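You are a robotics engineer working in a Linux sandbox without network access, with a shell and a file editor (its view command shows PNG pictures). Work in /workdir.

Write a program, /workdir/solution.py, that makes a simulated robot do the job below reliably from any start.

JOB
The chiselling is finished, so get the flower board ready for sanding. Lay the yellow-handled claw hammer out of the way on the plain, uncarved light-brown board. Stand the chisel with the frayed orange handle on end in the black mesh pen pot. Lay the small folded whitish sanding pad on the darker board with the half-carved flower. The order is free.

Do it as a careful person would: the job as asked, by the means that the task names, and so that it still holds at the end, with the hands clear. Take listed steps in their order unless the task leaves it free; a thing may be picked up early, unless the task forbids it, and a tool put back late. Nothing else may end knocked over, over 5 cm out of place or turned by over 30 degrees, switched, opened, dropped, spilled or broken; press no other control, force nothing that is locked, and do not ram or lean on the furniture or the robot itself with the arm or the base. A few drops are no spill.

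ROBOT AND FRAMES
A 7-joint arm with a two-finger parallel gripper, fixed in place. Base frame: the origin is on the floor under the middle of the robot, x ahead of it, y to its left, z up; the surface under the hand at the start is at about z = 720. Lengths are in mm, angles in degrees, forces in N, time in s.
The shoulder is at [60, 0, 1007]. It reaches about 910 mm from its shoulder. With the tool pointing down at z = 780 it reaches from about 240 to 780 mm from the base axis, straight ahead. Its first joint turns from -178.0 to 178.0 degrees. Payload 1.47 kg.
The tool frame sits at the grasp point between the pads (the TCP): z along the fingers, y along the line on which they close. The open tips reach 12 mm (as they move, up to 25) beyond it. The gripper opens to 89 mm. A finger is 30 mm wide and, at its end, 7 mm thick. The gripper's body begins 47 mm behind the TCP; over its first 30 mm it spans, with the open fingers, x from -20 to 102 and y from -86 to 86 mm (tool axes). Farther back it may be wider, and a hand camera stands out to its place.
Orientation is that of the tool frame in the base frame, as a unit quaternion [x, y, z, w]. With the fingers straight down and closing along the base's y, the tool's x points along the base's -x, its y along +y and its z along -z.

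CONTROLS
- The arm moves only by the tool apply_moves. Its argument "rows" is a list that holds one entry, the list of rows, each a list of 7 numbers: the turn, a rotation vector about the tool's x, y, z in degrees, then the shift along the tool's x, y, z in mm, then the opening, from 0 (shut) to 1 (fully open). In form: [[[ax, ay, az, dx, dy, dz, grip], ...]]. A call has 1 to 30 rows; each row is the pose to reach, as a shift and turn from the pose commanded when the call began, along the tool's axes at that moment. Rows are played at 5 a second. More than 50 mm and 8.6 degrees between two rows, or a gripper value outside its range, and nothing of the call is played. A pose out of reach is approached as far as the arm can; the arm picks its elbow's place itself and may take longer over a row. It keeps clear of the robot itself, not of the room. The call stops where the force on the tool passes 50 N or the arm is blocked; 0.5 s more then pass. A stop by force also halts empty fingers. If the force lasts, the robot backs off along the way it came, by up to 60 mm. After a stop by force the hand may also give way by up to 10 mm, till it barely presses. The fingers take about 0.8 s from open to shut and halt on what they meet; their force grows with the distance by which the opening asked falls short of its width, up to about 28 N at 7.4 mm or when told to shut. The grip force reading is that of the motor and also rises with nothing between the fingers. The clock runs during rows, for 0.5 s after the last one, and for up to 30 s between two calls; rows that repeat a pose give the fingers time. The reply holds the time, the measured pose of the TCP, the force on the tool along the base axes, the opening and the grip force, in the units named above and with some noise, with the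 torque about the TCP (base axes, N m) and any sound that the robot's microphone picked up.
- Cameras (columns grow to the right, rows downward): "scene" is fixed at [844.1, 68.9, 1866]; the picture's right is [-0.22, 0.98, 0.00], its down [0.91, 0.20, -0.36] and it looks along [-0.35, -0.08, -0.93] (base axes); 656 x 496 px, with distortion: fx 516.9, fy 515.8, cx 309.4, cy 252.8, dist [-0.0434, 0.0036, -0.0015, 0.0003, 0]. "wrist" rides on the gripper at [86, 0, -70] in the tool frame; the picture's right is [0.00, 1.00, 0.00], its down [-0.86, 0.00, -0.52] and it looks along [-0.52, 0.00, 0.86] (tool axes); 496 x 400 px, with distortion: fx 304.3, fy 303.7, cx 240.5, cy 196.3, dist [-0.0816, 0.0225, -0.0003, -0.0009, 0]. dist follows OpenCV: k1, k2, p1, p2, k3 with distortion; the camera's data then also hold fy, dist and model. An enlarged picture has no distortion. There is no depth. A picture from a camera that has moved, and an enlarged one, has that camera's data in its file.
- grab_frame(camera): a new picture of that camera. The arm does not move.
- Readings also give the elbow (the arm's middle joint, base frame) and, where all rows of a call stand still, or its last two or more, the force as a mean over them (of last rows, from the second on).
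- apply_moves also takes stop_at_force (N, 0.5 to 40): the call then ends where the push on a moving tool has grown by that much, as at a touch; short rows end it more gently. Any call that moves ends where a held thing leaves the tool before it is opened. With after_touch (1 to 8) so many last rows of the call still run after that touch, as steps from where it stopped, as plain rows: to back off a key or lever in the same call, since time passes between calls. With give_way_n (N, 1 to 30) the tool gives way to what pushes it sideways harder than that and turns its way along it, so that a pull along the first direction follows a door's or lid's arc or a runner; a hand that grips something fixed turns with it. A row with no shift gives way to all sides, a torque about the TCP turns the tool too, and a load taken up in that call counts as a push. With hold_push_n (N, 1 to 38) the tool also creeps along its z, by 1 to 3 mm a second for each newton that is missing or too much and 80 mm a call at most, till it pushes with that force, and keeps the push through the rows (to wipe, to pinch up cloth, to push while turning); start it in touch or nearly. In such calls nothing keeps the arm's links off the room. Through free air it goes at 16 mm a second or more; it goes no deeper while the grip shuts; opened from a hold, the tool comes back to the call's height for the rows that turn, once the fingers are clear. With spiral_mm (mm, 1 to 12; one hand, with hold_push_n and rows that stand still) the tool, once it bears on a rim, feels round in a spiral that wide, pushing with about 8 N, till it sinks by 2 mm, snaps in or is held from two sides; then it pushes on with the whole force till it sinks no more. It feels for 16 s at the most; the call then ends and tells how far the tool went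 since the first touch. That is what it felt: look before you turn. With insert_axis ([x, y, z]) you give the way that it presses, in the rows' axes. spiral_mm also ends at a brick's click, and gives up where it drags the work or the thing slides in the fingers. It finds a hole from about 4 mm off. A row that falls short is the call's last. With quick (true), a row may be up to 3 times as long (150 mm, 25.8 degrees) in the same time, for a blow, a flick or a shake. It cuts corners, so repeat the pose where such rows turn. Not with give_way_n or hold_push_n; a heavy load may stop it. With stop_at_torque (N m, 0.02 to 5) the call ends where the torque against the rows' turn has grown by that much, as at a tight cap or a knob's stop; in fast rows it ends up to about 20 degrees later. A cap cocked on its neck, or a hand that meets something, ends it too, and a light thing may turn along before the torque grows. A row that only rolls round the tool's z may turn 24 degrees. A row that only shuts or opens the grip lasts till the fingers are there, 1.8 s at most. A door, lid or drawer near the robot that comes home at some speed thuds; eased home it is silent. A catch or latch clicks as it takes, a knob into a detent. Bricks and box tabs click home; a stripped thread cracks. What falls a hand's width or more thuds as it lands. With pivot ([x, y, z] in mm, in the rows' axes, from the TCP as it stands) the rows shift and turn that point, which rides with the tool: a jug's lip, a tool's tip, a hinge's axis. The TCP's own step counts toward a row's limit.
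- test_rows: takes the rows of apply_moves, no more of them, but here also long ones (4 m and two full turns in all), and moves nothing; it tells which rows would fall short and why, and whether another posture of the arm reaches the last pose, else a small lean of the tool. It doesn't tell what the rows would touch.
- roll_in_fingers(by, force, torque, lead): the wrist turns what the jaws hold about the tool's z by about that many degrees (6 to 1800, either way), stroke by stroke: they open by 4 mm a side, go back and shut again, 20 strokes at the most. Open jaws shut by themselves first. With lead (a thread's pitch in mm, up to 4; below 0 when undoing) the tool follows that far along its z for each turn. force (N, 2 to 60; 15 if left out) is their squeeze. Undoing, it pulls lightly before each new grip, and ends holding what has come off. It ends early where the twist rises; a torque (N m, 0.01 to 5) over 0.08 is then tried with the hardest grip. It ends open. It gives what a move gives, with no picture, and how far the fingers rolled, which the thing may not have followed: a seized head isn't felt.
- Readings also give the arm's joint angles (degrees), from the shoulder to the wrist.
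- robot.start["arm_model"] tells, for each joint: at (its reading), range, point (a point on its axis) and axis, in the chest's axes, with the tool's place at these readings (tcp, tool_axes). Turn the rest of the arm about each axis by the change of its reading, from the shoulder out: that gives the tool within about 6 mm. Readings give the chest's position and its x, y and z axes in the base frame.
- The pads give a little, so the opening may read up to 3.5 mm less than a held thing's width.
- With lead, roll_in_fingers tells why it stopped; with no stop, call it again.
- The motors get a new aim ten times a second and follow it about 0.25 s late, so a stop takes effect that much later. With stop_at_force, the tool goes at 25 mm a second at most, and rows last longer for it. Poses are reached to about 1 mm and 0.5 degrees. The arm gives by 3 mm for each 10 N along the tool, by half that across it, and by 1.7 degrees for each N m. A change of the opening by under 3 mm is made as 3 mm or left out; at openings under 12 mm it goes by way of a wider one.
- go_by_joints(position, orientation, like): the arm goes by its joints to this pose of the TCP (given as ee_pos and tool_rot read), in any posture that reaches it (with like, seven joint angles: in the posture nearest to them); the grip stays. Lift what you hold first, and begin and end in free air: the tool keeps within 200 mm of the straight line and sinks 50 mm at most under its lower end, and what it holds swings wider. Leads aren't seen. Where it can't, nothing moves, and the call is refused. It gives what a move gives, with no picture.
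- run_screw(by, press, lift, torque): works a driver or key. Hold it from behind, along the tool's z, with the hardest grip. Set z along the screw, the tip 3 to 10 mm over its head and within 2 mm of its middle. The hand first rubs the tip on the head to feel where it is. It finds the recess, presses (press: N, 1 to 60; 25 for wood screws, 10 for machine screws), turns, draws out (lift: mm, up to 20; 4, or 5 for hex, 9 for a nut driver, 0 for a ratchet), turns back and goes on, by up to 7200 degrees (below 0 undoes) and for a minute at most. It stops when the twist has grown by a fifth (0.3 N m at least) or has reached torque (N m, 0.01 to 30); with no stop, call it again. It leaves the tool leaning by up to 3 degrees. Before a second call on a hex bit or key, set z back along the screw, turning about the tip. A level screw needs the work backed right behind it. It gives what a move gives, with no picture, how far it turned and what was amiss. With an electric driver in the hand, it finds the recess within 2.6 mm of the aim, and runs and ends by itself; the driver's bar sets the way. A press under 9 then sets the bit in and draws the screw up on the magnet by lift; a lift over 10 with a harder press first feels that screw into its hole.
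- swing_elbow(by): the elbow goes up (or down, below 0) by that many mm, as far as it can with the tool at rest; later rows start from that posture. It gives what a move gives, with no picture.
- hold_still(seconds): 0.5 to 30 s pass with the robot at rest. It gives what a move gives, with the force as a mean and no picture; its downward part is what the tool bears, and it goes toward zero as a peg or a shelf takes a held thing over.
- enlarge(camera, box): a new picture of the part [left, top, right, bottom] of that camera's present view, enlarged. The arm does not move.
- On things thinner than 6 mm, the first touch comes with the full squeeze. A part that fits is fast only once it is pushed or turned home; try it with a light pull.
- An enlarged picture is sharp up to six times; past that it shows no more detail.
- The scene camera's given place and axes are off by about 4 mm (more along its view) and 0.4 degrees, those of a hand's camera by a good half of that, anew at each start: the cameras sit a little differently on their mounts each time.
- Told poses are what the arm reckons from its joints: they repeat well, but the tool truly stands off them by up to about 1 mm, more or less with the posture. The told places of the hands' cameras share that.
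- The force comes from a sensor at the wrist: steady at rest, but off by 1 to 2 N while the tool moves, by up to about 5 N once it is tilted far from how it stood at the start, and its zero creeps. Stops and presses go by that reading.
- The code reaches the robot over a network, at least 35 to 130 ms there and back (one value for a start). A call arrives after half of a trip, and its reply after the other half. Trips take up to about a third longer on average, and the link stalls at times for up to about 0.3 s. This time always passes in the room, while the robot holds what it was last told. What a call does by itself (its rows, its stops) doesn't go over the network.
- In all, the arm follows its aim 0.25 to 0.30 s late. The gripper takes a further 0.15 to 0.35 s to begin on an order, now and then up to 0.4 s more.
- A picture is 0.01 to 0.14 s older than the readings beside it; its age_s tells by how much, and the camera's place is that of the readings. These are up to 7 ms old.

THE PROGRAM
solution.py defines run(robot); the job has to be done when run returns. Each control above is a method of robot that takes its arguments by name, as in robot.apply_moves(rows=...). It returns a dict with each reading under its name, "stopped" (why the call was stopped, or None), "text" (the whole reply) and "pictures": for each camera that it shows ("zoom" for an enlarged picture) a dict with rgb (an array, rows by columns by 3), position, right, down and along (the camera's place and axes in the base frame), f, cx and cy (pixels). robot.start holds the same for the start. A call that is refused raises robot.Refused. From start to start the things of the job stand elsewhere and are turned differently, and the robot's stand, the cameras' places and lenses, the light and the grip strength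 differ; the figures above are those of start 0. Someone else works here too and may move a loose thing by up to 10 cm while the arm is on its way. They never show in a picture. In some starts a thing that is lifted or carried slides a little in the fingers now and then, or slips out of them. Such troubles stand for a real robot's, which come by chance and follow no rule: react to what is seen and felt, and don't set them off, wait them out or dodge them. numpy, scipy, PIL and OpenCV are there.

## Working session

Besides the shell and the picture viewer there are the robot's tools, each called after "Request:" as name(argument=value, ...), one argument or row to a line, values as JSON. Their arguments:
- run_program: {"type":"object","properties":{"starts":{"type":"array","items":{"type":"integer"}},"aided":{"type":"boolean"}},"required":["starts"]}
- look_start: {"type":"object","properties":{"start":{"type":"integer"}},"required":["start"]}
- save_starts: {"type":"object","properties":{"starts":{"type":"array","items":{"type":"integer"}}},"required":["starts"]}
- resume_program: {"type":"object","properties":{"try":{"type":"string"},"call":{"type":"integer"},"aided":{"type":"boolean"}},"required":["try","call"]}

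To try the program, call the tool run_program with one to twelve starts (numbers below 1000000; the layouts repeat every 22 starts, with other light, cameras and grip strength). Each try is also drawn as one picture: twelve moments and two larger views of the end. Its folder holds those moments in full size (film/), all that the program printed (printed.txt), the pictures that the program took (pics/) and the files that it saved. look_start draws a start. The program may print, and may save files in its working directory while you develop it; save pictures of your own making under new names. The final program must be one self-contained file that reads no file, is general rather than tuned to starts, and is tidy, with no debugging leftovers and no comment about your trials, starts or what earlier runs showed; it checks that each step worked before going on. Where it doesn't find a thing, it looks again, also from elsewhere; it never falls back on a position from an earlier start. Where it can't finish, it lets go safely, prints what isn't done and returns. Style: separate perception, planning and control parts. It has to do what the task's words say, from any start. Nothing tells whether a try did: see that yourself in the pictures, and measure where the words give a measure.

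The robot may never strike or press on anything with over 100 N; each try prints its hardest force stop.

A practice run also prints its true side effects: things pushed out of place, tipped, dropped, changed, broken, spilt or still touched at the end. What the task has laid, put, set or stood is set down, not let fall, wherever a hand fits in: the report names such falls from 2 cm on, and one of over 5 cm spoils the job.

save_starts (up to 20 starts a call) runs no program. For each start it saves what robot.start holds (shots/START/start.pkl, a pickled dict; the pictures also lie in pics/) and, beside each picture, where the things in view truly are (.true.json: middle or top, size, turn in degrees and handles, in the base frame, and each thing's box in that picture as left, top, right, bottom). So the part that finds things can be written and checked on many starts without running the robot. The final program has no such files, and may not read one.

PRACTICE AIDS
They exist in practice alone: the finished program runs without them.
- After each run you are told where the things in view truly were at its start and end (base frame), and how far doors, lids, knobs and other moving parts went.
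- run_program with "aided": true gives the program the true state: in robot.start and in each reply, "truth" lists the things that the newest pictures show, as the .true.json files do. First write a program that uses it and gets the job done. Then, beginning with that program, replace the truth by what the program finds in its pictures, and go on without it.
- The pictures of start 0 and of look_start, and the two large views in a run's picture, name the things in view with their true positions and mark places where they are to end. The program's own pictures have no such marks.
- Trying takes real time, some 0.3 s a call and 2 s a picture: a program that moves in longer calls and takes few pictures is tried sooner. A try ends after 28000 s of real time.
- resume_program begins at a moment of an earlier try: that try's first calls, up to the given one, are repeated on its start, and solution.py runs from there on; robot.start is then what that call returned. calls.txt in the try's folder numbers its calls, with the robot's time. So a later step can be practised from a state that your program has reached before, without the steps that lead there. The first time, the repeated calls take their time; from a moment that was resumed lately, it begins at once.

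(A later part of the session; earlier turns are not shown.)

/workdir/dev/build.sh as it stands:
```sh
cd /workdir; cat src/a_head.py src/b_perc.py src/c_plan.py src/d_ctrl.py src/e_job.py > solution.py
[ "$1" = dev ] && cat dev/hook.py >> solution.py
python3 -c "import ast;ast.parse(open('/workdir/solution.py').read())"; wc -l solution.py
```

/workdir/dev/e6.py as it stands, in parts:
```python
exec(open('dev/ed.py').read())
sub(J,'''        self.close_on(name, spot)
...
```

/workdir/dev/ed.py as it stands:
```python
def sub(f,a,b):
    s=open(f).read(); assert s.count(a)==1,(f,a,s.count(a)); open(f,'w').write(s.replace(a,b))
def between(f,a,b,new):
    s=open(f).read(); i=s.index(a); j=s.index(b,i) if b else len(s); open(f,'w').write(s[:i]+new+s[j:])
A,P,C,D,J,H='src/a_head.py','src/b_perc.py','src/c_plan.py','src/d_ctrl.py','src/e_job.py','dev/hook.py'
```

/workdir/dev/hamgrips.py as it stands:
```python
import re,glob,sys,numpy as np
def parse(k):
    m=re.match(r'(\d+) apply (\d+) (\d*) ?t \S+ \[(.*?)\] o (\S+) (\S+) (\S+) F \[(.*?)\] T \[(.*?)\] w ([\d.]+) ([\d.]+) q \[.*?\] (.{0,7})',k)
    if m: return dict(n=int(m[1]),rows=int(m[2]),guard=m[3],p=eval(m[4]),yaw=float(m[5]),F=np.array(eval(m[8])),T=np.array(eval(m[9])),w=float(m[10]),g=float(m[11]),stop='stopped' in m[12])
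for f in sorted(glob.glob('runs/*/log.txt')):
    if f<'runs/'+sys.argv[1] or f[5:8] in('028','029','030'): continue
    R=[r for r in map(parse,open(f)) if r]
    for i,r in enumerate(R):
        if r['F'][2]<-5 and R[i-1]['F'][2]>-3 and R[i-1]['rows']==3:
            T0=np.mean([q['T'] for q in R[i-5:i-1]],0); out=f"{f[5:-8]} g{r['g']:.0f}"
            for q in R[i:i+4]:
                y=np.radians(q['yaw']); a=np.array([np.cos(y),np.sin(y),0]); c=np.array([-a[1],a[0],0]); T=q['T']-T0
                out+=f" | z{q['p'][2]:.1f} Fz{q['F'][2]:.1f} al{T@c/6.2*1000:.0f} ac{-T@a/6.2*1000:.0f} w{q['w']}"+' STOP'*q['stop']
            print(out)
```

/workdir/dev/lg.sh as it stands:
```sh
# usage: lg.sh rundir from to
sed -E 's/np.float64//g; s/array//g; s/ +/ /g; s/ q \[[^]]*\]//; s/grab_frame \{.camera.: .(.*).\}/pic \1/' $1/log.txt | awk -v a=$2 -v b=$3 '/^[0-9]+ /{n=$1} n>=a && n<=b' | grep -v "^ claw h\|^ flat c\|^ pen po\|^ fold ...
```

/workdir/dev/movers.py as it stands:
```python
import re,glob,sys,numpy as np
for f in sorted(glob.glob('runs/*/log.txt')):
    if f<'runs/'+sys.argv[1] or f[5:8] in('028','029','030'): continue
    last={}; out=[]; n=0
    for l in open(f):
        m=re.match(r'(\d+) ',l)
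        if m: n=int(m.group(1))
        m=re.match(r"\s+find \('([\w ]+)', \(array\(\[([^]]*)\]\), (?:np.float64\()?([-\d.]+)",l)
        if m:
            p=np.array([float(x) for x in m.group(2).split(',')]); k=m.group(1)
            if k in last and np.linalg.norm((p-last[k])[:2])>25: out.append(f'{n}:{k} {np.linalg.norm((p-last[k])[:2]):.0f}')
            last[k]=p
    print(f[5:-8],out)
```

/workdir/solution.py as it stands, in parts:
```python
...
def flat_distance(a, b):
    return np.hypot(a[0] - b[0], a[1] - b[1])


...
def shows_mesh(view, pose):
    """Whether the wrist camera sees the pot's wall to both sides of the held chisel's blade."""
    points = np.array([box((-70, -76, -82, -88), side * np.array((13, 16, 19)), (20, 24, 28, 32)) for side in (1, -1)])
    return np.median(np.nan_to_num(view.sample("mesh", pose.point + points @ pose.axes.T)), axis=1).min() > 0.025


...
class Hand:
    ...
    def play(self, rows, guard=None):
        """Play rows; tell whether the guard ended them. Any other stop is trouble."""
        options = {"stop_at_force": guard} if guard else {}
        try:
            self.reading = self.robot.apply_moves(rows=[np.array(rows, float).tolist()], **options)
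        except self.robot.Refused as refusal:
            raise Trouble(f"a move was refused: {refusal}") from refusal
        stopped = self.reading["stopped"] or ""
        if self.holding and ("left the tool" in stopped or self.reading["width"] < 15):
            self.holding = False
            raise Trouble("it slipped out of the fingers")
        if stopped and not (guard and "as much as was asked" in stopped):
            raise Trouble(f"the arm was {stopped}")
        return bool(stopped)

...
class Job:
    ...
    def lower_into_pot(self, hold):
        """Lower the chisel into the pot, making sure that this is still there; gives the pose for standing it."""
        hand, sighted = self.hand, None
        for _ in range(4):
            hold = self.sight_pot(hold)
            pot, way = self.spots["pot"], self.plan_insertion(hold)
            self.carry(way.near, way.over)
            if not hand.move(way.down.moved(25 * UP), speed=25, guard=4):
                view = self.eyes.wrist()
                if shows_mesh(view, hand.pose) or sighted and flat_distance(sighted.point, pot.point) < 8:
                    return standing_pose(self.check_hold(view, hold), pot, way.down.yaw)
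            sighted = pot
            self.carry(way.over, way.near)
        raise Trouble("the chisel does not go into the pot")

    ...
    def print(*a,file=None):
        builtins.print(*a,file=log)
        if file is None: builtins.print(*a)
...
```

Request:
run_program(
  starts=[201,202,203,204,205,206,207,208,209,210,211,212],
  aided=false,
)

```text
start 201: the program ran to its end; ended at 151 s after 71 calls; force stops 0; side effects: none; picture: runs/035_start201/film.png
truly, at the start (base frame, mm): claw hammer middle [499.0, 628.0, 734.0], turned 147.0 degrees; practice blank middle [266.0, 740.0, 729.0], turned -135.0 degrees; flat chisel with the frayed handle middle [673.0, 283.0, 734.0], turned 145.0 degrees; pen pot middle [195.0, 444.0, 769.0], turned 20.0 degrees; folded sanding pad middle [606.0, 367.0, 724.0]; half-carved flower board middle [463.0, 305.0, 729.0], turned 135.0 degrees; wrapped sweet middle [508.0, 511.0, 726.0], turned -175.0 degrees
truly, at the end (base frame, mm): claw hammer middle [274.0, 758.0, 751.0], turned 135.0 degrees; practice blank middle [266.0, 740.0, 729.0], turned -135.0 degrees; flat chisel with the frayed handle middle [162.0, 454.0, 830.0], turned -22.0 degrees; pen pot middle [188.0, 447.0, 769.0], turned 20.0 degrees; folded sanding pad middle [454.0, 313.0, 742.0]; half-carved flower board middle [463.0, 305.0, 729.0], turned 135.0 degrees
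done

start 202: the program ran to its end; ended at 153 s after 72 calls; force stops 0; side effects: none; picture: runs/035_start202/film.png
truly, at the start (base frame, mm): claw hammer middle [499.0, 557.0, 734.0], turned 147.0 degrees; practice blank middle [299.0, 687.0, 729.0], turned -131.0 degrees; flat chisel with the frayed handle middle [673.0, 213.0, 734.0], turned 145.0 degrees; pen pot middle [110.0, 377.0, 769.0], turned -12.0 degrees; folded sanding pad middle [606.0, 296.0, 724.0]; half-carved flower board middle [399.0, 213.0, 729.0], turned -35.0 degrees
truly, at the end (base frame, mm): claw hammer middle [302.0, 704.0, 751.0], turned 139.0 degrees; practice blank middle [299.0, 687.0, 729.0], turned -131.0 degrees; flat chisel with the frayed handle middle [76.0, 382.0, 830.0], turned -19.0 degrees; pen pot middle [103.0, 377.0, 769.0], turned -10.0 degrees; folded sanding pad middle [384.0, 224.0, 742.0]; half-carved flower board middle [399.0, 213.0, 729.0], turned -35.0 degrees
done

start 203: the program ran to its end; ended at 143 s after 71 calls; force stops 0; side effects: none; picture: runs/035_start203/film.png
truly, at the start (base frame, mm): claw hammer middle [697.0, 41.0, 734.0], turned 102.0 degrees; practice blank middle [712.0, 256.0, 729.0], turned -170.0 degrees; flat chisel with the frayed handle middle [578.0, -325.0, 734.0], turned 101.0 degrees; pen pot middle [400.0, 202.0, 769.0], turned -83.0 degrees; folded sanding pad middle [588.0, -219.0, 724.0]; half-carved flower board middle [381.0, -183.0, 729.0], turned 78.0 degrees; pink table cover middle [492.0, -225.0, 699.0], its own corners [[868.0, -503.0, 595.0], [868.0, 170.0, 720.0], [247.0, 158.0, 595.0], [214.0, -536.0, 560.0]], 76% lying open; wrapped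 sweet middle [621.0, -48.0, 726.0], turned 140.0 degrees
truly, at the end (base frame, mm): claw hammer middle [729.0, 271.0, 751.0], turned 99.0 degrees; practice blank middle [712.0, 256.0, 729.0], turned -170.0 degrees; flat chisel with the frayed handle middle [384.0, 233.0, 830.0], turned -73.0 degrees; pen pot middle [396.0, 209.0, 769.0], turned -85.0 degrees; folded sanding pad middle [385.0, -174.0, 742.0]; half-carved flower board middle [381.0, -183.0, 729.0], turned 78.0 degrees
done

start 204: the program ran to its end; ended at 155 s after 72 calls; force stops 0; side effects: none; picture: runs/035_start204/film.png
truly, at the start (base frame, mm): claw hammer middle [464.0, 592.0, 734.0], turned 147.0 degrees; practice blank middle [201.0, 632.0, 729.0], turned -131.0 degrees; flat chisel with the frayed handle middle [638.0, 248.0, 734.0], turned 145.0 degrees; pen pot middle [61.0, 412.0, 769.0], turned 44.0 degrees; folded sanding pad middle [571.0, 332.0, 724.0]; half-carved flower board middle [363.0, 256.0, 729.0], turned -51.0 degrees
truly, at the end (base frame, mm): claw hammer middle [204.0, 651.0, 752.0], turned 138.0 degrees; practice blank middle [201.0, 632.0, 729.0], turned -131.0 degrees; flat chisel with the frayed handle middle [26.0, 415.0, 830.0], turned -7.0 degrees; pen pot middle [53.0, 412.0, 769.0], turned 48.0 degrees; folded sanding pad middle [353.0, 270.0, 742.0]; half-carved flower board middle [363.0, 256.0, 729.0], turned -51.0 degrees
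done

start 205: the program ran to its end; ended at 186 s after 86 calls; force stops 0; side effects: none; picture: runs/035_start205/film.png
truly, at the start (base frame, mm): claw hammer middle [570.0, 557.0, 734.0], turned 147.0 degrees; practice blank middle [337.0, 669.0, 729.0], turned -135.0 degrees; flat chisel with the frayed handle middle [744.0, 213.0, 734.0], turned 145.0 degrees; pen pot middle [264.0, 380.0, 769.0], turned 117.0 degrees; folded sanding pad middle [677.0, 296.0, 724.0]; half-carved flower board middle [468.0, 194.0, 729.0], turned 138.0 degrees; wood chip middle [39.0, 541.0, 721.0], turned -60.0 degrees; wood chip middle [124.0, 612.0, 721.0], turned -116.0 degrees
truly, at the end (base frame, mm): claw hammer middle [347.0, 687.0, 751.0], turned 135.0 degrees; practice blank middle [337.0, 669.0, 729.0], turned -135.0 degrees; flat chisel with the frayed handle middle [238.0, 393.0, 815.0], turned -21.0 degrees; pen pot middle [255.0, 383.0, 769.0], turned 116.0 degrees; folded sanding pad middle [462.0, 199.0, 742.0]; half-carved flower board middle [468.0, 194.0, 729.0], turned 138.0 degrees
chisel: it slipped out of the fingers
done

start 206: the program ran to its end; ended at 189 s after 85 calls; force stops 0; side effects: none; picture: runs/035_start206/film.png
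truly, at the start (base frame, mm): claw hammer middle [499.0, 557.0, 734.0], turned 147.0 degrees; practice blank middle [289.0, 680.0, 729.0], turned -135.0 degrees; flat chisel with the frayed handle middle [673.0, 213.0, 734.0], turned 145.0 degrees; pen pot middle [181.0, 495.0, 769.0], turned 28.0 degrees; folded sanding pad middle [606.0, 296.0, 724.0]; half-carved flower board middle [328.0, 258.0, 729.0], turned -44.0 degrees; pink table cover middle [542.0, 224.0, 699.0], its own corners [[1005.0, 293.0, 595.0], [529.0, 769.0, 720.0], [98.0, 321.0, 595.0], [564.0, -193.0, 561.0]], 76% lying open; wrapped sweet middle [508.0, 441.0, 726.0], turned -175.0 degrees
truly, at the end (base frame, mm): claw hammer middle [297.0, 694.0, 751.0], turned 135.0 degrees; practice blank middle [289.0, 680.0, 729.0], turned -135.0 degrees; flat chisel with the frayed handle middle [147.0, 507.0, 829.0], turned -24.0 degrees; pen pot middle [172.0, 496.0, 769.0], turned 28.0 degrees; folded sanding pad middle [317.0, 270.0, 742.0]; half-carved flower board middle [328.0, 258.0, 729.0], turned -44.0 degrees
pad: the arm was stopped in row 3: the held thing left the tool; the commanded pose is now the measured one
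done

start 207: the program ran to its end; ended at 158 s after 72 calls; force stops 0; side effects: none; picture: runs/035_start207/film.png
truly, at the start (base frame, mm): claw hammer middle [534.0, 592.0, 734.0], turned 147.0 degrees; practice blank middle [301.0, 704.0, 729.0], turned -135.0 degrees; flat chisel with the frayed handle middle [709.0, 250.0, 734.0], turned 146.0 degrees; pen pot middle [119.0, 473.0, 769.0], turned -73.0 degrees; folded sanding pad middle [642.0, 332.0, 724.0]; half-carved flower board middle [367.0, 305.0, 729.0], turned -62.0 degrees; wood chip middle [4.0, 576.0, 721.0], turned -60.0 degrees
truly, at the end (base frame, mm): claw hammer middle [306.0, 722.0, 751.0], turned 135.0 degrees; practice blank middle [301.0, 704.0, 729.0], turned -135.0 degrees; flat chisel with the frayed handle middle [85.0, 479.0, 829.0], turned -16.0 degrees; pen pot middle [112.0, 473.0, 769.0], turned -72.0 degrees; folded sanding pad middle [358.0, 325.0, 742.0]; half-carved flower board middle [367.0, 305.0, 729.0], turned -62.0 degrees
done

start 208: the program ran to its end; ended at 149 s after 71 calls; force stops 0; side effects: none; picture: runs/035_start208/film.png
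truly, at the start (base frame, mm): claw hammer middle [570.0, 557.0, 734.0], turned 147.0 degrees; practice blank middle [374.0, 633.0, 729.0], turned -139.0 degrees; flat chisel with the frayed handle middle [744.0, 213.0, 734.0], turned 145.0 degrees; pen pot middle [255.0, 418.0, 769.0], turned 114.0 degrees; folded sanding pad middle [677.0, 296.0, 724.0]; half-carved flower board middle [533.0, 235.0, 729.0], turned 135.0 degrees
truly, at the end (base frame, mm): claw hammer middle [382.0, 648.0, 752.0], turned 131.0 degrees; practice blank middle [374.0, 633.0, 729.0], turned -139.0 degrees; flat chisel with the frayed handle middle [226.0, 434.0, 830.0], turned -37.0 degrees; pen pot middle [250.0, 420.0, 769.0], turned 113.0 degrees; folded sanding pad middle [526.0, 243.0, 742.0]; half-carved flower board middle [533.0, 235.0, 729.0], turned 135.0 degrees
done

start 209: the program ran to its end; ended at 156 s after 71 calls; force stops 0; side effects: none; picture: runs/035_start209/film.png
truly, at the start (base frame, mm): claw hammer middle [499.0, 628.0, 734.0], turned 147.0 degrees; practice blank middle [187.0, 618.0, 729.0], turned 47.0 degrees; flat chisel with the frayed handle middle [673.0, 284.0, 734.0], turned 145.0 degrees; pen pot middle [211.0, 345.0, 769.0], turned -5.0 degrees; folded sanding pad middle [606.0, 367.0, 724.0]; half-carved flower board middle [451.0, 190.0, 729.0], turned -29.0 degrees; wrapped sweet middle [508.0, 511.0, 726.0], turned -175.0 degrees; pink table cover middle [542.0, 294.0, 699.0], its own corners [[1005.0, 364.0, 595.0], [529.0, 840.0, 720.0], [98.0, 391.0, 595.0], [565.0, -122.0, 560.0]], 76% lying open
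truly, at the end (base frame, mm): claw hammer middle [192.0, 634.0, 752.0], turned 137.0 degrees; practice blank middle [187.0, 618.0, 729.0], turned 47.0 degrees; flat chisel with the frayed handle middle [179.0, 364.0, 830.0], turned -34.0 degrees; pen pot middle [202.0, 348.0, 769.0], turned -3.0 degrees; folded sanding pad middle [436.0, 199.0, 742.0]; half-carved flower board middle [451.0, 190.0, 729.0], turned -29.0 degrees
done

start 210: the program ran to its end; ended at 177 s after 87 calls; force stops 0; side effects: none; picture: runs/035_start210/film.png
truly, at the start (base frame, mm): claw hammer middle [697.0, -9.0, 734.0], turned 102.0 degrees; practice blank middle [585.0, 207.0, 729.0], turned -10.0 degrees; flat chisel with the frayed handle middle [576.0, -375.0, 734.0], turned 100.0 degrees; pen pot middle [313.0, 183.0, 769.0], turned -176.0 degrees; folded sanding pad middle [588.0, -269.0, 724.0]; half-carved flower board middle [327.0, -141.0, 729.0], turned 92.0 degrees; wrapped sweet middle [621.0, -98.0, 726.0], turned 140.0 degrees
truly, at the end (base frame, mm): claw hammer middle [600.0, 208.0, 752.0], turned 79.0 degrees; practice blank middle [585.0, 207.0, 729.0], turned -10.0 degrees; flat chisel with the frayed handle middle [296.0, 212.0, 830.0], turned -74.0 degrees; pen pot middle [310.0, 189.0, 769.0], turned -175.0 degrees; folded sanding pad middle [327.0, -131.0, 742.0]; half-carved flower board middle [327.0, -141.0, 729.0], turned 92.0 degrees
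chisel: it slipped out of the fingers
done

start 211: the program ran to its end; ended at 152 s after 71 calls; force stops 0; side effects: none; picture: runs/035_start211/film.png
truly, at the start (base frame, mm): claw hammer middle [499.0, 557.0, 734.0], turned 147.0 degrees; practice blank middle [243.0, 603.0, 729.0], turned 44.0 degrees; flat chisel with the frayed handle middle [673.0, 213.0, 734.0], turned 145.0 degrees; pen pot middle [170.0, 361.0, 769.0], turned 52.0 degrees; folded sanding pad middle [606.0, 296.0, 724.0]; half-carved flower board middle [463.0, 235.0, 729.0], turned 135.0 degrees
truly, at the end (base frame, mm): claw hammer middle [252.0, 617.0, 752.0], turned 134.0 degrees; practice blank middle [242.0, 603.0, 729.0], turned 44.0 degrees; flat chisel with the frayed handle middle [136.0, 371.0, 830.0], turned -18.0 degrees; pen pot middle [162.0, 364.0, 769.0], turned 52.0 degrees; folded sanding pad middle [452.0, 243.0, 742.0]; half-carved flower board middle [463.0, 235.0, 729.0], turned 135.0 degrees
done

start 212: the program ran to its end; ended at 160 s after 73 calls; force stops 0; side effects: none; picture: runs/035_start212/film.png
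truly, at the start (base frame, mm): claw hammer middle [464.0, 592.0, 734.0], turned 147.0 degrees; practice blank middle [231.0, 704.0, 729.0], turned -135.0 degrees; flat chisel with the frayed handle middle [637.0, 248.0, 734.0], turned 145.0 degrees; pen pot middle [121.0, 453.0, 769.0], turned -63.0 degrees; folded sanding pad middle [571.0, 332.0, 724.0]; half-carved flower board middle [427.0, 270.0, 729.0], turned 135.0 degrees
truly, at the end (base frame, mm): claw hammer middle [238.0, 717.0, 751.0], turned 135.0 degrees; practice blank middle [231.0, 704.0, 729.0], turned -135.0 degrees; flat chisel with the frayed handle middle [86.0, 460.0, 829.0], turned -20.0 degrees; pen pot middle [112.0, 455.0, 769.0], turned -63.0 degrees; folded sanding pad middle [418.0, 278.0, 742.0]; half-carved flower board middle [427.0, 270.0, 729.0], turned 135.0 degrees
done
```

```bash
cd /workdir; python3 dev/movers.py 035; python3 dev/hamgrips.py 035;  f(){ bash dev/lg.sh $1 $2 $3 | grep -v "find ('\($4\)" | cut -c1-150; echo; }; f runs/035_start205 29 65 "flower\|pad\|hammer\|plain"; f runs/035_start206 55 74 "flower\|plain\|hammer\|pot\|chisel"; f runs/035_start210 29 38 "flower\|pad\|hammer\|plain"
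```

```text
035_start201 ['21:hammer 271', '67:pad 164']
035_start202 ['21:hammer 257', '68:pad 231']
035_start203 ['21:hammer 233', '50:chisel 714', '67:pad 213']
035_start204 ['21:hammer 278', '68:pad 228']
035_start205 ['21:hammer 262', '82:pad 236']
035_start206 ['21:hammer 252', '81:pad 282']
035_start207 ['21:hammer 278', '51:chisel 797', '68:pad 288']
035_start208 ['21:hammer 216', '67:pad 161']
035_start209 ['21:hammer 317', '67:pad 236']
035_start210 ['21:hammer 253', '37:chisel 389', '66:chisel 407', '83:pad 296']
035_start211 ['21:hammer 260', '67:pad 164']
035_start212 ['21:hammer 268', '69:pad 163']
035_start201 g28 | z818.3 Fz-5.9 al-0 ac1 w27.8 | z818.5 Fz-6.1 al5 ac-10 w27.8 | z787.7 Fz-6.0 al2 ac-11 w27.8 | z768.6 Fz2.3 al15 ac-32 w27.8
035_start202 g28 | z817.6 Fz-6.5 al-1 ac-3 w27.6 | z819.2 Fz-6.1 al4 ac-8 w27.6 | z787.3 Fz-6.0 al0 ac4 w27.6 | z766.5 Fz-4.1 al9 ac-29 w27.6
035_start203 g28 | z818.6 Fz-6.2 al-1 ac-5 w27.6 | z818.7 Fz-6.0 al-3 ac-11 w27.6 | z787.6 Fz-6.3 al-1 ac-5 w27.6 | z766.8 Fz-4.6 al9 ac-6 w27.6
035_start204 g28 | z819.2 Fz-6.3 al-4 ac-3 w27.6 | z818.1 Fz-5.9 al-5 ac-4 w27.6 | z788.1 Fz-6.4 al-8 ac-4 w27.6 | z767.0 Fz-3.8 al18 ac13 w27.6
035_start205 g28 | z819.6 Fz-6.4 al-6 ac-6 w27.6 | z817.9 Fz-6.5 al-5 ac-4 w27.6 | z789.1 Fz-6.3 al-5 ac-4 w27.6 | z767.5 Fz-3.8 al6 ac-6 w27.6
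035_start206 g28 | z819.0 Fz-6.3 al1 ac-0 w27.6 | z818.1 Fz-6.1 al-7 ac1 w27.6 | z787.8 Fz-6.3 al-7 ac-1 w27.6 | z766.7 Fz-4.0 al18 ac19 w27.6
035_start207 g22 | z818.5 Fz-6.2 al-3 ac-0 w27.5 | z818.7 Fz-6.1 al9 ac-10 w27.5 | z787.2 Fz-6.3 al-0 ac-5 w27.5 | z766.3 Fz-5.6 al-4 ac-13 w27.5
035_start208 g27 | z818.5 Fz-6.5 al2 ac1 w27.6 | z819.9 Fz-6.3 al-5 ac1 w27.6 | z787.4 Fz-6.4 al3 ac0 w27.6 | z767.1 Fz-4.7 al12 ac5 w27.6
035_start209 g23 | z818.4 Fz-6.3 al-3 ac-0 w27.5 | z817.2 Fz-6.0 al-4 ac-16 w27.5 | z787.6 Fz-5.9 al-6 ac-4 w27.5 | z767.4 Fz-3.8 al9 ac-1 w27.5
035_start210 g28 | z818.3 Fz-6.2 al-4 ac5 w27.6 | z817.9 Fz-6.2 al-12 ac2 w27.6 | z787.0 Fz-6.3 al-6 ac-12 w27.6 | z766.7 Fz-4.7 al3 ac10 w27.6
035_start211 g28 | z819.1 Fz-6.4 al-7 ac2 w27.6 | z819.5 Fz-6.3 al-3 ac-4 w27.6 | z789.0 Fz-6.3 al-11 ac6 w27.6 | z767.5 Fz-4.5 al10 ac13 w27.6
035_start212 g28 | z818.7 Fz-6.3 al-3 ac-1 w27.5 | z819.4 Fz-6.3 al2 ac-9 w27.5 | z787.1 Fz-6.2 al1 ac-1 w27.5 | z769.2 Fz2.1 al38 ac-13 w27.5
29 apply 3 t 65.8 [770.7, 189.5, 751.2] o -35 5 5 F [-0.3, 0.0, -0.2] T [0.02, -0.06, 0.0] w 29.7 27.7 
30 apply 8 t 67.8 [771.1, 189.3, 802.4] o -35 5 5 F [-0.2, -0.2, 0.2] T [0.01, -0.02, 0.01] w 0.0 20.3 stopped in row 8: the held thing left the tool;
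chisel: it slipped out of the fingers
31 apply 1 t 69.1 [770.7, 189.5, 802.4] o -35 5 5 F [-0.3, 0.0, -0.3] T [-0.02, -0.04, 0.0] w 12.0 0.0 
32 apply 9 t 71.5 [762.2, 187.9, 871.8] o -35 5 5 F [-0.3, 0.1, -0.2] T [-0.02, -0.04, 0.0] w 12.0 0.0 
33 apply 11 t 74.3 [561.2, 133.7, 1059.7] o -35 5 5 F [-0.3, 0.1, -0.1] T [-0.02, -0.05, -0.01] w 12.0 0.0 
34 go_by t 76.8 [163.1, -386.2, 1060.1] o -75 0 -0 F [-0.2, 0.1, -0.1] T [-0.02, -0.04, 0.01] w 12.0 0.0 
35 pic scene
 find ('chisel', (([778.6, 182.3, 721. ]), 148.1, 0.94))
 find ('pot', (([266.9, 374.5, 721. ]), 0.0, 0.91))
 shows_standing_chisel False
36 go_by t 83.2 [563.3, 133.2, 1060.2] o -32 5 5 F [-0.5, 0.0, 0.0] T [-0.02, -0.08, 0.0] w 12.0 0.1 
37 apply 10 t 85.9 [730.5, 176.8, 870.7] o -32 5 5 F [-0.4, -0.2, 0.2] T [0.01, -0.05, 0.01] w 48.1 0.1 
38 pic wrist
 find ('chisel', (([778.2, 182.9, 721. ]), 148.2, 0.94))
39 apply 3 t 87.5 [754.5, 184.4, 794.3] o -32 5 5 F [-0.5, 0.1, 0.0] T [-0.03, -0.07, 0.0] w 48.1 0.1 
40 pic wrist
 find ('chisel', (([778.5, 183.4, 721. ]), 148.2, 0.94))
41 apply 2 t 89.0 [764.7, 186.5, 786.1] o -32 5 5 F [-0.2, 0.0, 0.0] T [-0.01, -0.04, 0.0] w 48.1 0.1 
42 apply 12 5 t 92.1 [769.0, 187.4, 751.0] o -32 5 5 F [-0.2, 0.2, -0.1] T [-0.04, -0.02, 0.0] w 48.1 0.1 
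43 apply 3 t 94.2 [769.1, 187.4, 751.1] o -32 5 5 F [0.0, 0.4, 0.1] T [-0.02, -0.02, -0.01] w 29.7 28.1 
44 apply 8 t 96.4 [769.1, 187.6, 801.4] o -32 5 5 F [-0.4, -0.1, -1.1] T [-0.01, -0.06, 0.0] w 29.7 27.8 
45 apply 27 t 102.4 [563.4, 132.8, 806.6] o 90 0 0 F [-0.3, 0.2, -1.0] T [-0.02, -0.05, 0.0] w 29.7 28.1 
46 apply 15 t 106.1 [444.8, 277.2, 930.3] o 108 0 50 F [0.2, 0.6, -1.2] T [0.0, 0.04, 0.14] w 29.7 27.8 
47 pic wrist
 held_chisel (([15.7, 8.7, -2.2]), ([15.5, 6.7, 1.9]))
 find ('pot', (([264.6, 379.3, 721. ]), 0.0, 0.89))
48 apply 12 t 109.4 [326.9, 344.8, 987.9] o 151 -0 84 F [0.3, 0.6, -1.1] T [0.03, -0.04, 0.2] w 29.7 28.1 
49 apply 5 t 111.0 [261.4, 380.9, 986.7] o 152 0 83 F [0.4, 0.6, -1.2] T [0.04, -0.04, 0.21] w 29.7 27.8 
50 apply 20 4 t 115.7 [261.2, 381.0, 890.7] o 152 -0 84 F [0.2, 0.7, -1.0] T [0.02, -0.07, 0.22] w 29.7 28.0 
51 pic wrist
 shows_mesh True
 held_chisel (([15.5, 6.7, 1.9]), ([15.8, 8.4, 6.6]))
52 apply 4 4 t 117.3 [261.4, 381.4, 880.0] o 152 0 79 F [0.0, 0.5, -1.1] T [0.02, -0.05, 0.18] w 29.7 27.8 
53 apply 25 2 t 120.8 [261.2, 381.4, 868.5] o 152 0 79 F [0.3, 0.9, 0.6] T [0.04, -0.04, 0.22] w 29.7 28.1 stopped in row 14: the force on the tool ch
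54 apply 2 t 121.8 [261.0, 381.2, 870.4] o 152 0 79 F [0.4, 0.8, -1.1] T [0.02, -0.04, 0.24] w 29.7 27.8 
55 apply 10 5 t 124.4 [244.1, 389.9, 870.2] o 152 0 79 F [0.4, 0.5, -1.0] T [0.02, -0.07, 0.19] w 29.7 27.2 
56 apply 7 2 t 126.2 [244.4, 389.9, 868.5] o 152 0 79 F [0.4, 0.4, 0.9] T [0.01, -0.05, 0.18] w 29.7 27.5 stopped in row 6: the force on the tool chan
57 apply 3 t 128.2 [244.3, 389.8, 868.2] o 152 0 79 F [0.3, 0.5, 0.0] T [0.04, -0.03, 0.18] w 35.6 0.0 
58 apply 5 t 130.8 [244.4, 389.8, 868.2] o 152 0 79 F [0.3, 0.5, -0.1] T [0.03, -0.01, 0.19] w 88.8 0.0 
59 apply 5 5 t 132.5 [244.1, 389.6, 844.4] o 152 0 79 F [0.2, 0.6, 0.1] T [0.02, -0.04, 0.18] w 88.8 0.1 
60 apply 18 t 136.7 [367.7, 323.4, 844.1] o 152 0 79 F [0.1, 0.6, 0.0] T [0.03, -0.02, 0.19] w 88.8 0.1 
61 pic wrist
 shows_standing_chisel True
62 apply 9 t 139.3 [367.9, 324.5, 1060.1] o 152 0 79 F [0.2, 0.6, -0.1] T [0.04, -0.02, 0.2] w 88.8 0.0 
63 go_by t 142.9 [164.2, -386.1, 1059.1] o -75 -0 0 F [-0.3, 0.4, 0.2] T [-0.06, -0.05, 0.0] w 88.8 0.0 
64 pic scene
 find ('chisel', None)
 find ('pot', (([257.1, 378.2, 721. ]), 0.0, 0.82))
 shows_standing_chisel True
65 go_by t 149.7 [533.1, 214.9, 1060.6] o -37 -0 0 F [-0.4, 0.3, 0.1] T [-0.05, -0.07, 0.01] w 88.8 0.1 

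55 pic wrist
 find ('pad', (([620.4, 285.8, 721. ]), 142.2, 0.99))
56 apply 2 t 128.8 [619.4, 285.7, 784.1] o -38 -0 0 F [0.2, -0.2, 0.4] T [0.04, 0.03, 0.02] w 47.3 0.0 
57 apply 12 5 t 131.9 [620.6, 286.1, 750.6] o -37 -0 -0 F [0.1, -0.3, 0.2] T [0.04, 0.02, 0.01] w 47.3 0.1 
58 apply 3 t 134.0 [620.7, 286.0, 750.8] o -37 -0 -0 F [0.2, -0.3, 0.7] T [0.03, 0.04, 0.0] w 26.9 1.4 
59 apply 3 t 136.7 [621.1, 286.1, 751.0] o -37 -0 -0 F [-0.1, -0.6, 1.0] T [0.03, 0.07, 0.02] w 25.2 2.2 stopped in row 3: the held thing left the too
pad: the arm was stopped in row 3: the held thing left the tool; the commanded pose is now the measured one
60 apply 1 t 138.0 [620.9, 286.1, 751.1] o -37 -0 -0 F [0.2, -0.2, 0.0] T [0.03, 0.02, 0.01] w 36.7 0.0 
61 apply 9 t 140.4 [621.2, 286.5, 821.3] o -37 -0 -0 F [0.0, -0.1, 0.0] T [0.01, -0.02, 0.01] w 36.7 0.0 
62 apply 10 t 143.1 [522.8, 236.0, 1059.9] o -37 -0 -0 F [0.3, -0.4, 0.0] T [0.06, 0.04, 0.01] w 36.7 0.0 
63 go_by t 146.1 [163.1, -386.4, 1059.7] o -75 -0 -0 F [0.3, 0.1, 0.0] T [-0.02, 0.04, 0.01] w 36.7 0.1 
64 pic scene
 find ('pad', (([612.4, 275.7, 721. ]), 142.1, 0.96))
 shows_standing_chisel True
65 go_by t 153.9 [525.3, 231.4, 1060.3] o -38 -0 -0 F [0.2, -0.2, 0.2] T [0.02, 0.02, 0.0] w 36.7 0.1 
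66 apply 9 t 157.2 [613.1, 275.9, 870.0] o -38 0 0 F [0.4, -0.2, 0.0] T [0.02, 0.06, 0.01] w 46.8 0.0 
67 pic wrist
 find ('pad', (([613.2, 275.9, 721. ]), 142.0, 0.98))
68 apply 3 t 158.8 [612.5, 276.3, 794.2] o -38 0 0 F [0.3, -0.1, 0.4] T [0.01, 0.04, 0.02] w 46.8 0.1 
69 pic wrist
 find ('pad', (([613.3, 276. , 721. ]), 141.9, 0.99))
70 apply 2 t 160.2 [614.2, 275.3, 785.2] o -38 0 0 F [-0.1, -0.1, 0.0] T [0.01, 0.0, 0.01] w 46.8 0.1 
71 apply 12 5 t 163.3 [612.8, 276.3, 749.7] o -38 -0 -0 F [0.2, -0.1, 0.4] T [0.02, 0.03, 0.0] w 46.8 0.1 
72 apply 3 t 164.9 [612.9, 276.2, 750.0] o -38 -0 -0 F [0.2, -0.3, 0.8] T [0.01, 0.06, 0.01] w 27.1 3.1 
73 apply 8 t 167.2 [612.7, 276.9, 799.9] o -38 -0 -0 F [0.1, -0.2, -0.5] T [0.01, 0.02, -0.01] w 26.9 2.9 
74 pic scene

29 apply 3 t 60.1 [583.6, -409.4, 747.5] o -79 0 -0 F [0.2, 0.0, 0.1] T [0.0, 0.02, 0.0] w 29.0 28.2 
30 apply 8 t 62.3 [584.0, -409.7, 798.0] o -79 0 -0 F [-0.1, -0.2, -1.0] T [0.02, -0.02, 0.0] w 29.0 27.9 
31 apply 30 t 68.9 [563.2, -131.3, 806.0] o 60 0 -0 F [0.2, -0.2, -0.5] T [0.04, 0.01, 0.01] w 29.0 27.8 
32 apply 15 t 71.3 [483.1, -28.2, 887.7] o 75 0 33 F [-0.1, 0.1, 0.0] T [0.0, -0.03, 0.0] w 0.0 21.2 stopped in row 10: the held thing left the tool; 
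chisel: it slipped out of the fingers
33 apply 1 t 72.5 [483.1, -28.2, 887.8] o 75 0 33 F [0.1, -0.2, 0.0] T [0.02, 0.0, 0.02] w 11.9 0.1 
34 apply 9 t 74.9 [472.9, -65.4, 946.8] o 75 0 33 F [0.0, -0.1, 0.3] T [0.0, 0.02, 0.01] w 11.9 0.0 
35 apply 5 t 76.5 [472.8, -64.6, 1060.4] o 75 0 33 F [0.1, 0.0, 0.3] T [-0.03, 0.03, 0.02] w 11.9 0.1 
36 go_by t 79.5 [163.0, -386.5, 1059.9] o -75 -0 0 F [0.0, 0.1, 0.0] T [-0.01, 0.01, 0.0] w 11.9 0.0 
37 pic scene
 find ('chisel', (([503.1, -38.2, 721. ]), -97.8, 0.95))
 find ('pot', (([314.3, 180.8, 721. ]), 0.0, 0.91))
 shows_standing_chisel False
38 go_by t 86.7 [501.7, -47.7, 1060.5] o 82 -0 -0 F [0.0, -0.1, 0.8] T [0.03, -0.01, 0.0] w 11.9 0.0 
```

```bash
cd /workdir && python3 - <<'E'
exec(open('dev/ed.py').read())
sub(D,'''if self.holding and ("left the tool" in stopped or self.reading["width"] < 15):''','''if "left the tool" in stopped or (self.holding and self.reading["width"] < 15):''')
sub(J,'''if shows_mesh(view, hand.pose) or sighted and flat_distance(sighted.point, pot.point) < 8:''','''if shows_mesh(view, hand.pose) or (sighted and flat_distance(sighted.point, pot.point) < 8):''')
E
bash dev/build.sh; awk 'length>120' solution.py; python3 - <<'E'
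import ast,re,collections
src=open('solution.py').read(); t=ast.parse(src)
names=[n.name for n in ast.walk(t) if isinstance(n,(ast.FunctionDef,ast.ClassDef))]
for n in t.body:
    if isinstance(n,ast.Assign):
        for x in ast.walk(n.targets[0]):
            if isinstance(x,ast.Name): names.append(x.id)
print([n for n in names if len(re.findall(r'\b'+n+r'\b',src))<2])
print([k for k in re.findall(r'^        "(\w+)":',src,re.M) if src.count('"'+k+'"')<2])
E
grep -n -i "open(\|truth\|start [0-9]\|trial\|debug\|print(" solution.py; sed -n '/the job$/,$p' solution.py
```

```text
1092 solution.py
[]
[]
970:            print(f"{name}: while putting it back, {trouble}")
1086:                print(f"{name}: {trouble}")
1090:        print(f"giving up: {trouble}")
1092:    print("not done: " + "; ".join(undone) if undone else "done")
# ------------------------------------------------------------------ the job

PLACES = {"hammer": "plain board", "chisel": "pot", "pad": "flower board"}      # in the order of the work
ATTEMPTS = 6


class Job:
    """The steps of the job."""

    def __init__(self, robot):
        self.arm = Arm(robot.start)
        self.hand = Hand(robot, self.arm)
        self.eyes = Eyes(robot, self.arm, self.hand)
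        self.spots = {}
        self.laid = set()
        self.chisel_stands = False
        self.trail = []

    def survey(self):
        """Look at everything afresh, with the arm out of the way."""
        self.hand.travel(PARKS[0])
        view = self.eyes.scene()
        kept = {"pot": self.spots["pot"]} if self.chisel_stands else {}
        self.spots = kept | {name: spot for name in SHAPES if (spot := find(view, name))}
        standing = "pot" in self.spots and shows_standing_chisel(view, self.spots["pot"])
        if "chisel" in self.spots:
            self.chisel_stands = standing and self.spots["chisel"].score < 0.88
        else:
            self.chisel_stands = standing or self.chisel_stands

    def search(self, names):
        """Look from elsewhere for those of these things that the survey did not show."""
        for index, pose in enumerate(PARKS[1:] + LOOKOUTS):
            missing = [name for name in names if name not in self.spots]
            if missing:
                self.hand.travel(pose)
                view = self.eyes.wrist() if index else self.eyes.scene()
                self.spots.update({name: spot for name in missing if (spot := find(view, name))})
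        for name in names:
            if name not in self.spots:
                raise Trouble(f"the {name} is nowhere to be seen")

    def is_done(self, name):
        """Whether a thing is seen in its place. What has only fallen onto its board is still to be laid there."""
        place = PLACES[name]
        if name == "chisel":
            return self.chisel_stands
        return name in self.laid and {name, place} <= set(self.spots) \
            and rests_on(name, self.spots[name], place, self.spots[place])

    def put_away(self, name):
        self.search([name, PLACES[name], "pot"])
        if name == "chisel":
            self.stand_chisel()
        elif not self.is_done(name):
            self.lay(name, PLACES[name])

    @property
    def column(self):
        return pot_column(self.spots["pot"], self.chisel_stands)

    def look_at(self, name, spot):
        """A thing's spot as the wrist camera sees it now, and that view."""
        view = self.eyes.wrist()
        seen = find(view, name, spot.point, spot.point[2], spot.yaw)
        if seen:
            floor = BOARD_TOP if lies_on_board(view, seen, GRIPS[name]) else TABLE
            seen = seen if floor == seen.point[2] else find(view, name, seen.point, floor, seen.yaw)
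        if not seen:
            raise Trouble(f"the {name} is no longer where it was")
        return seen, view

    def correct_scene_camera(self, name, seen):
        """Take a small difference between the two cameras as the scene camera's error."""
        shift = at_height(seen.point - self.spots[name].point, 0)
        if seen.point[2] == TABLE and np.linalg.norm(self.eyes.scene_shift + shift) < 28:
            self.eyes.scene_shift += shift
            self.spots = {key: spot._replace(point=spot.point + shift) for key, spot in self.spots.items()}

    def plan_grasp(self, name, spot, view, suits):
        """A grasp that is in reach, clear of the pot and suits what follows, and how wide to open for it."""
        grip = GRIPS[name]
        rooms = {along: finger_room(view, spot, grip, along) if view else np.full(2, 30) for along in grip.alongs}
        for along in sorted(grip.alongs, key=lambda along: -min(rooms[along].min(), 16)):
            gaps = np.clip((rooms[along] - 7) / 2, 2.5, 9)
            for pose in grasps(spot, grip, along, gaps):
                poses = [above(pose, HOVER), pose, pose.moved(grip.lift * UP)]
                if not any(touches(gripper_points(each), self.column) for each in poses) \
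                        and self.arm.reaches(poses) and suits(Load(name, pose, spot)):
                    return pose, grip.width + gaps.sum()
        raise Trouble(f"the {name} is out of reach")

    def pick(self, name, suits=lambda load: True):
        """Close in on a thing under the wrist camera, grasp it and lift it a little."""
        hand, spot = self.hand, self.spots[name]
        grasp, hand.opening = self.plan_grasp(name, spot, None, suits)
        hand.travel(above(grasp, HOVER))
        height = HOVER
        for look in range(6):
            seen, view = self.look_at(name, spot)
            if look == 0:
                self.correct_scene_camera(name, seen)
            settled = flat_distance(seen.point, spot.point) < (8 if height == NEAR else 30)
            settled = settled and abs(wrap(seen.yaw - spot.yaw)) < 10
            spot = seen
            grasp, hand.opening = self.plan_grasp(name, spot, view, suits)
            if settled and height == NEAR:
                break
            height = NEAR if settled else HOVER
            hand.move(above(grasp, height))
        else:
            raise Trouble(f"the {name} does not keep still")
        hand.move(grasp.backed(NEAR - 10), speed=60)
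        if hand.move(grasp, speed=15, guard=5) and hand.pose.point[2] > grasp.point[2] + 2:
            raise Trouble(f"a finger met something beside the {name}")
        self.close_on(name, spot)
        self.trail = [hand.pose]
        self.carry(hand.pose.moved(GRIPS[name].lift * UP), speed=50)
        return Load(name, self.trail[0], spot)

    def close_on(self, name, spot):
        """Shut the fingers on a thing, on the soft pad only as far as needed, and check by feel that they have it."""
        hand, width, opening = self.hand, GRIPS[name].width, self.hand.opening
        for squeeze in (3, 4.5, 6, 8) if name == "pad" else (width,):
            hand.set_fingers(width + 4, width - squeeze, width - squeeze)
            if hand.reading["grip_force"] > 3:
                break
        if name == "hammer" and hand.reading["width"] > width + 3:
            hand.set_fingers(opening, opening)
            hand.move(hand.pose.moved(5 * unit(spot.yaw)), speed=20, guard=5)
            hand.set_fingers(0, 0)
        if hand.reading["grip_force"] <= 3 or not -7 < hand.reading["width"] - width < 3.5:
            raise Trouble(f"the fingers did not close on the {name} as they should")
        hand.holding = True

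    def carry(self, *poses, speed=120.0):
        """Move with a thing in the hand, keeping the way for a return."""
        for pose in poses:
            self.hand.move(pose, speed)
            self.trail.append(pose)

    def set_down(self, name, pose):
        """Lower the held thing to a pose, or until it comes to rest, and open the fingers."""
        hand, width = self.hand, GRIPS[name].width
        hand.move(pose.moved(22 * UP), speed=60)
        hand.move(pose, speed=6, guard=5 if name == "pad" else 10)
        hand.let_go(width + 8, width + 22)
        if name == "pad":
            self.shed_pad()

    def shed_pad(self):
        """The pad's edge can catch on a fingertip; free it before the hand rises.

        While the pad keeps to one finger, that finger is wiped down past it, and at last it is left to hang a little.
        """
        hand = self.hand
        pose = hand.pose
        floor = BOARD_TOP if pose.point[2] > BOARD_TOP + 20 else TABLE
        for height in (2, 2, 2, 35, 45, 55):
            hand.move(with_tips_at(pose, [hand.opening], floor + 15), speed=30)
            seen = find(self.eyes.wrist(), "pad", pose.point, floor + 3)
            aside = seen.local(pose.point)[1] * unit(seen.yaw + 90) if seen else np.zeros(3)
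            if seen and seen.score > 0.9 and np.linalg.norm(aside) < 6:
                return
            hand.set_fingers(hand.opening + 6)
            hand.move(with_tips_at(pose, [hand.opening], floor + height), speed=12, guard=15)
            hand.wait(0.5 if height < 15 else 10)
            pose = hand.pose.moved(-aside)
            hand.move(pose, speed=20, guard=8)

    def recover(self, name):
        """Put back whatever is still held and draw the hand away."""
        hand = self.hand
        try:
            if hand.holding:
                for pose in self.trail[:0:-1]:
                    hand.move(pose, speed=120)
                self.set_down(name, self.trail[0])
        except Trouble as trouble:
            print(f"{name}: while putting it back, {trouble}")
        hand.let_go(min(max(hand.reading["width"] + 12, hand.opening), 89))
        if hand.pose.point[2] < TRAVEL_Z - 100:
            hand.move(hand.pose.backed(70), speed=60)

    def lay(self, name, board):
        """Lay a thing on a board, following the board if that is moved meanwhile."""
        hand = self.hand
        rise = (GRIPS[name].lift + TABLE - BOARD_TOP) * UP

        def laying_pose(load):
            return next((pose for pose in laying_poses(load, self.spots[board])
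                         if not touches(load.points(pose), self.column)
                         and self.arm.reaches([pose.moved(rise), pose])), None)

        self.laid.discard(name)
        load = self.pick(name, suits=lambda load: laying_pose(load) is not None)
        lifted = hand.pose
        for _ in range(3):
            view = self.eyes.scene(outline(name, load.spot_at(lifted)))
            for key in (board, "pot"):
                self.spots[key] = find(view, key, self.spots[key].point) or self.spots[key]
            goal = laying_pose(load)
            if goal is None:
                raise Trouble(f"the {board} is out of reach")
            self.carry(*route(load, lifted, goal.moved(rise), self.column))
            if not has_moved(self.eyes.scene(outline(name, load.spot_at(hand.pose))), board, self.spots[board], 22):
                break
            self.carry(*route(load, hand.pose, lifted, self.column))
        else:
            raise Trouble(f"the {board} does not keep still")
        self.set_down(name, goal)
        self.laid.add(name)
        hand.move(hand.pose.backed(NEAR), speed=50)

    def plan_insertion(self, hold):
        for way in insertions(hold, self.spots["pot"], self.trail[0]):
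            if self.arm.reaches([*way, *withdrawal(way.down)]):
                return way
        raise Trouble("the pot is out of reach")

    def check_hold(self, view, hold):
        hold = held_chisel(view, self.hand.pose, hold)
        if hold is None:
            raise Trouble("the chisel sits badly in the fingers")
        return hold

    def sight_pot(self, hold):
        """With the chisel in the hand, find the pot again, from close by if possible; gives the hold as it is now."""
        for _ in range(3):
            expected = self.spots["pot"]
            self.carry(self.plan_insertion(hold).look)
            view = self.eyes.wrist()
            hold = self.check_hold(view, hold)
            view.hide(chisel_solids(self.hand.pose, hold))
            pot = find(view, "pot", expected.point) or find(self.eyes.scene(), "pot", expected.point)
            self.spots["pot"] = pot or expected
            if pot and flat_distance(pot.point, expected.point) < 25:
                return hold
        raise Trouble("it is not clear where the pot stands")

    def lower_into_pot(self, hold):
        """Lower the chisel into the pot, making sure that this is still there; gives the pose for standing it."""
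        hand, sighted = self.hand, None
        for _ in range(4):
            hold = self.sight_pot(hold)
            pot, way = self.spots["pot"], self.plan_insertion(hold)
            self.carry(way.near, way.over)
            if not hand.move(way.down.moved(25 * UP), speed=25, guard=4):
                view = self.eyes.wrist()
                if shows_mesh(view, hand.pose) or (sighted and flat_distance(sighted.point, pot.point) < 8):
                    return standing_pose(self.check_hold(view, hold), pot, way.down.yaw)
            sighted = pot
            self.carry(way.over, way.near)
        raise Trouble("the chisel does not go into the pot")

    def rest_on_rim(self, down):
        """Stand the tip on the pot's floor and bring the chisel up against the rim.

        It is top-heavy: with any gap left it would swing onto the rim and its tip would skid across the floor.
        """
        hand, ahead = self.hand, unit(down.yaw)
        hand.move(down.moved(14 * UP), speed=15, guard=4)
        if not hand.move(down.moved(-10 * UP), speed=5, guard=2):
            raise Trouble("the chisel did not reach the bottom of the pot")
        hand.move(hand.pose.moved(2 * UP), speed=10)
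        hand.move(hand.pose.moved((TO_RIM + NUDGE) * ahead), speed=10, guard=5)
        hand.move(hand.pose.moved(-6 * UP), speed=5, guard=2)
        self.spots["pot"] = Spot(self.spots["pot"].point + NUDGE * ahead, 0)

    def stand_chisel(self):
        """Stand the chisel in the pot, tip down."""
        hand = self.hand
        load = self.pick("chisel")
        hold = chisel_hold(load)
        self.carry(*route(load, hand.pose, self.plan_insertion(hold).level, self.column))
        self.rest_on_rim(self.lower_into_pot(hold))
        hand.let_go(33, 36, 36)
        hand.set_fingers(44, 52, 62, 75, 89)
        low, away = withdrawal(hand.pose)
        hand.move(low, speed=25, guard=5)
        hand.move(away, speed=60)
        self.chisel_stands = shows_standing_chisel(self.eyes.wrist(), self.spots["pot"])


def run(robot):
    job = Job(robot)
    attempts = dict.fromkeys(PLACES, 0)
    try:
        job.survey()
        while pending := [name for name in PLACES if not job.is_done(name) and attempts[name] < ATTEMPTS]:
            name = pending[0]
            attempts[name] += 1
            try:
                job.put_away(name)
            except Trouble as trouble:
                print(f"{name}: {trouble}")
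                job.recover(name)
            job.survey()
    except Trouble as trouble:
        print(f"giving up: {trouble}")
    undone = [f"the {name} is not at the {place}" for name, place in PLACES.items() if not job.is_done(name)]
    print("not done: " + "; ".join(undone) if undone else "done")
```

```bash
cd /workdir && wc -l solution.py && grep -n "hook\|truth\|open(" solution.py | head; python3 -c "import ast;ast.parse(open('solution.py').read());print('ok')"; ls runs | tail -5
```

```text
1092 solution.py
671:    """Poses that take the open hand from the standing chisel: down first, so that the palm cannot hook its butt."""
ok
035_start208
035_start209
035_start210
035_start211
035_start212
```

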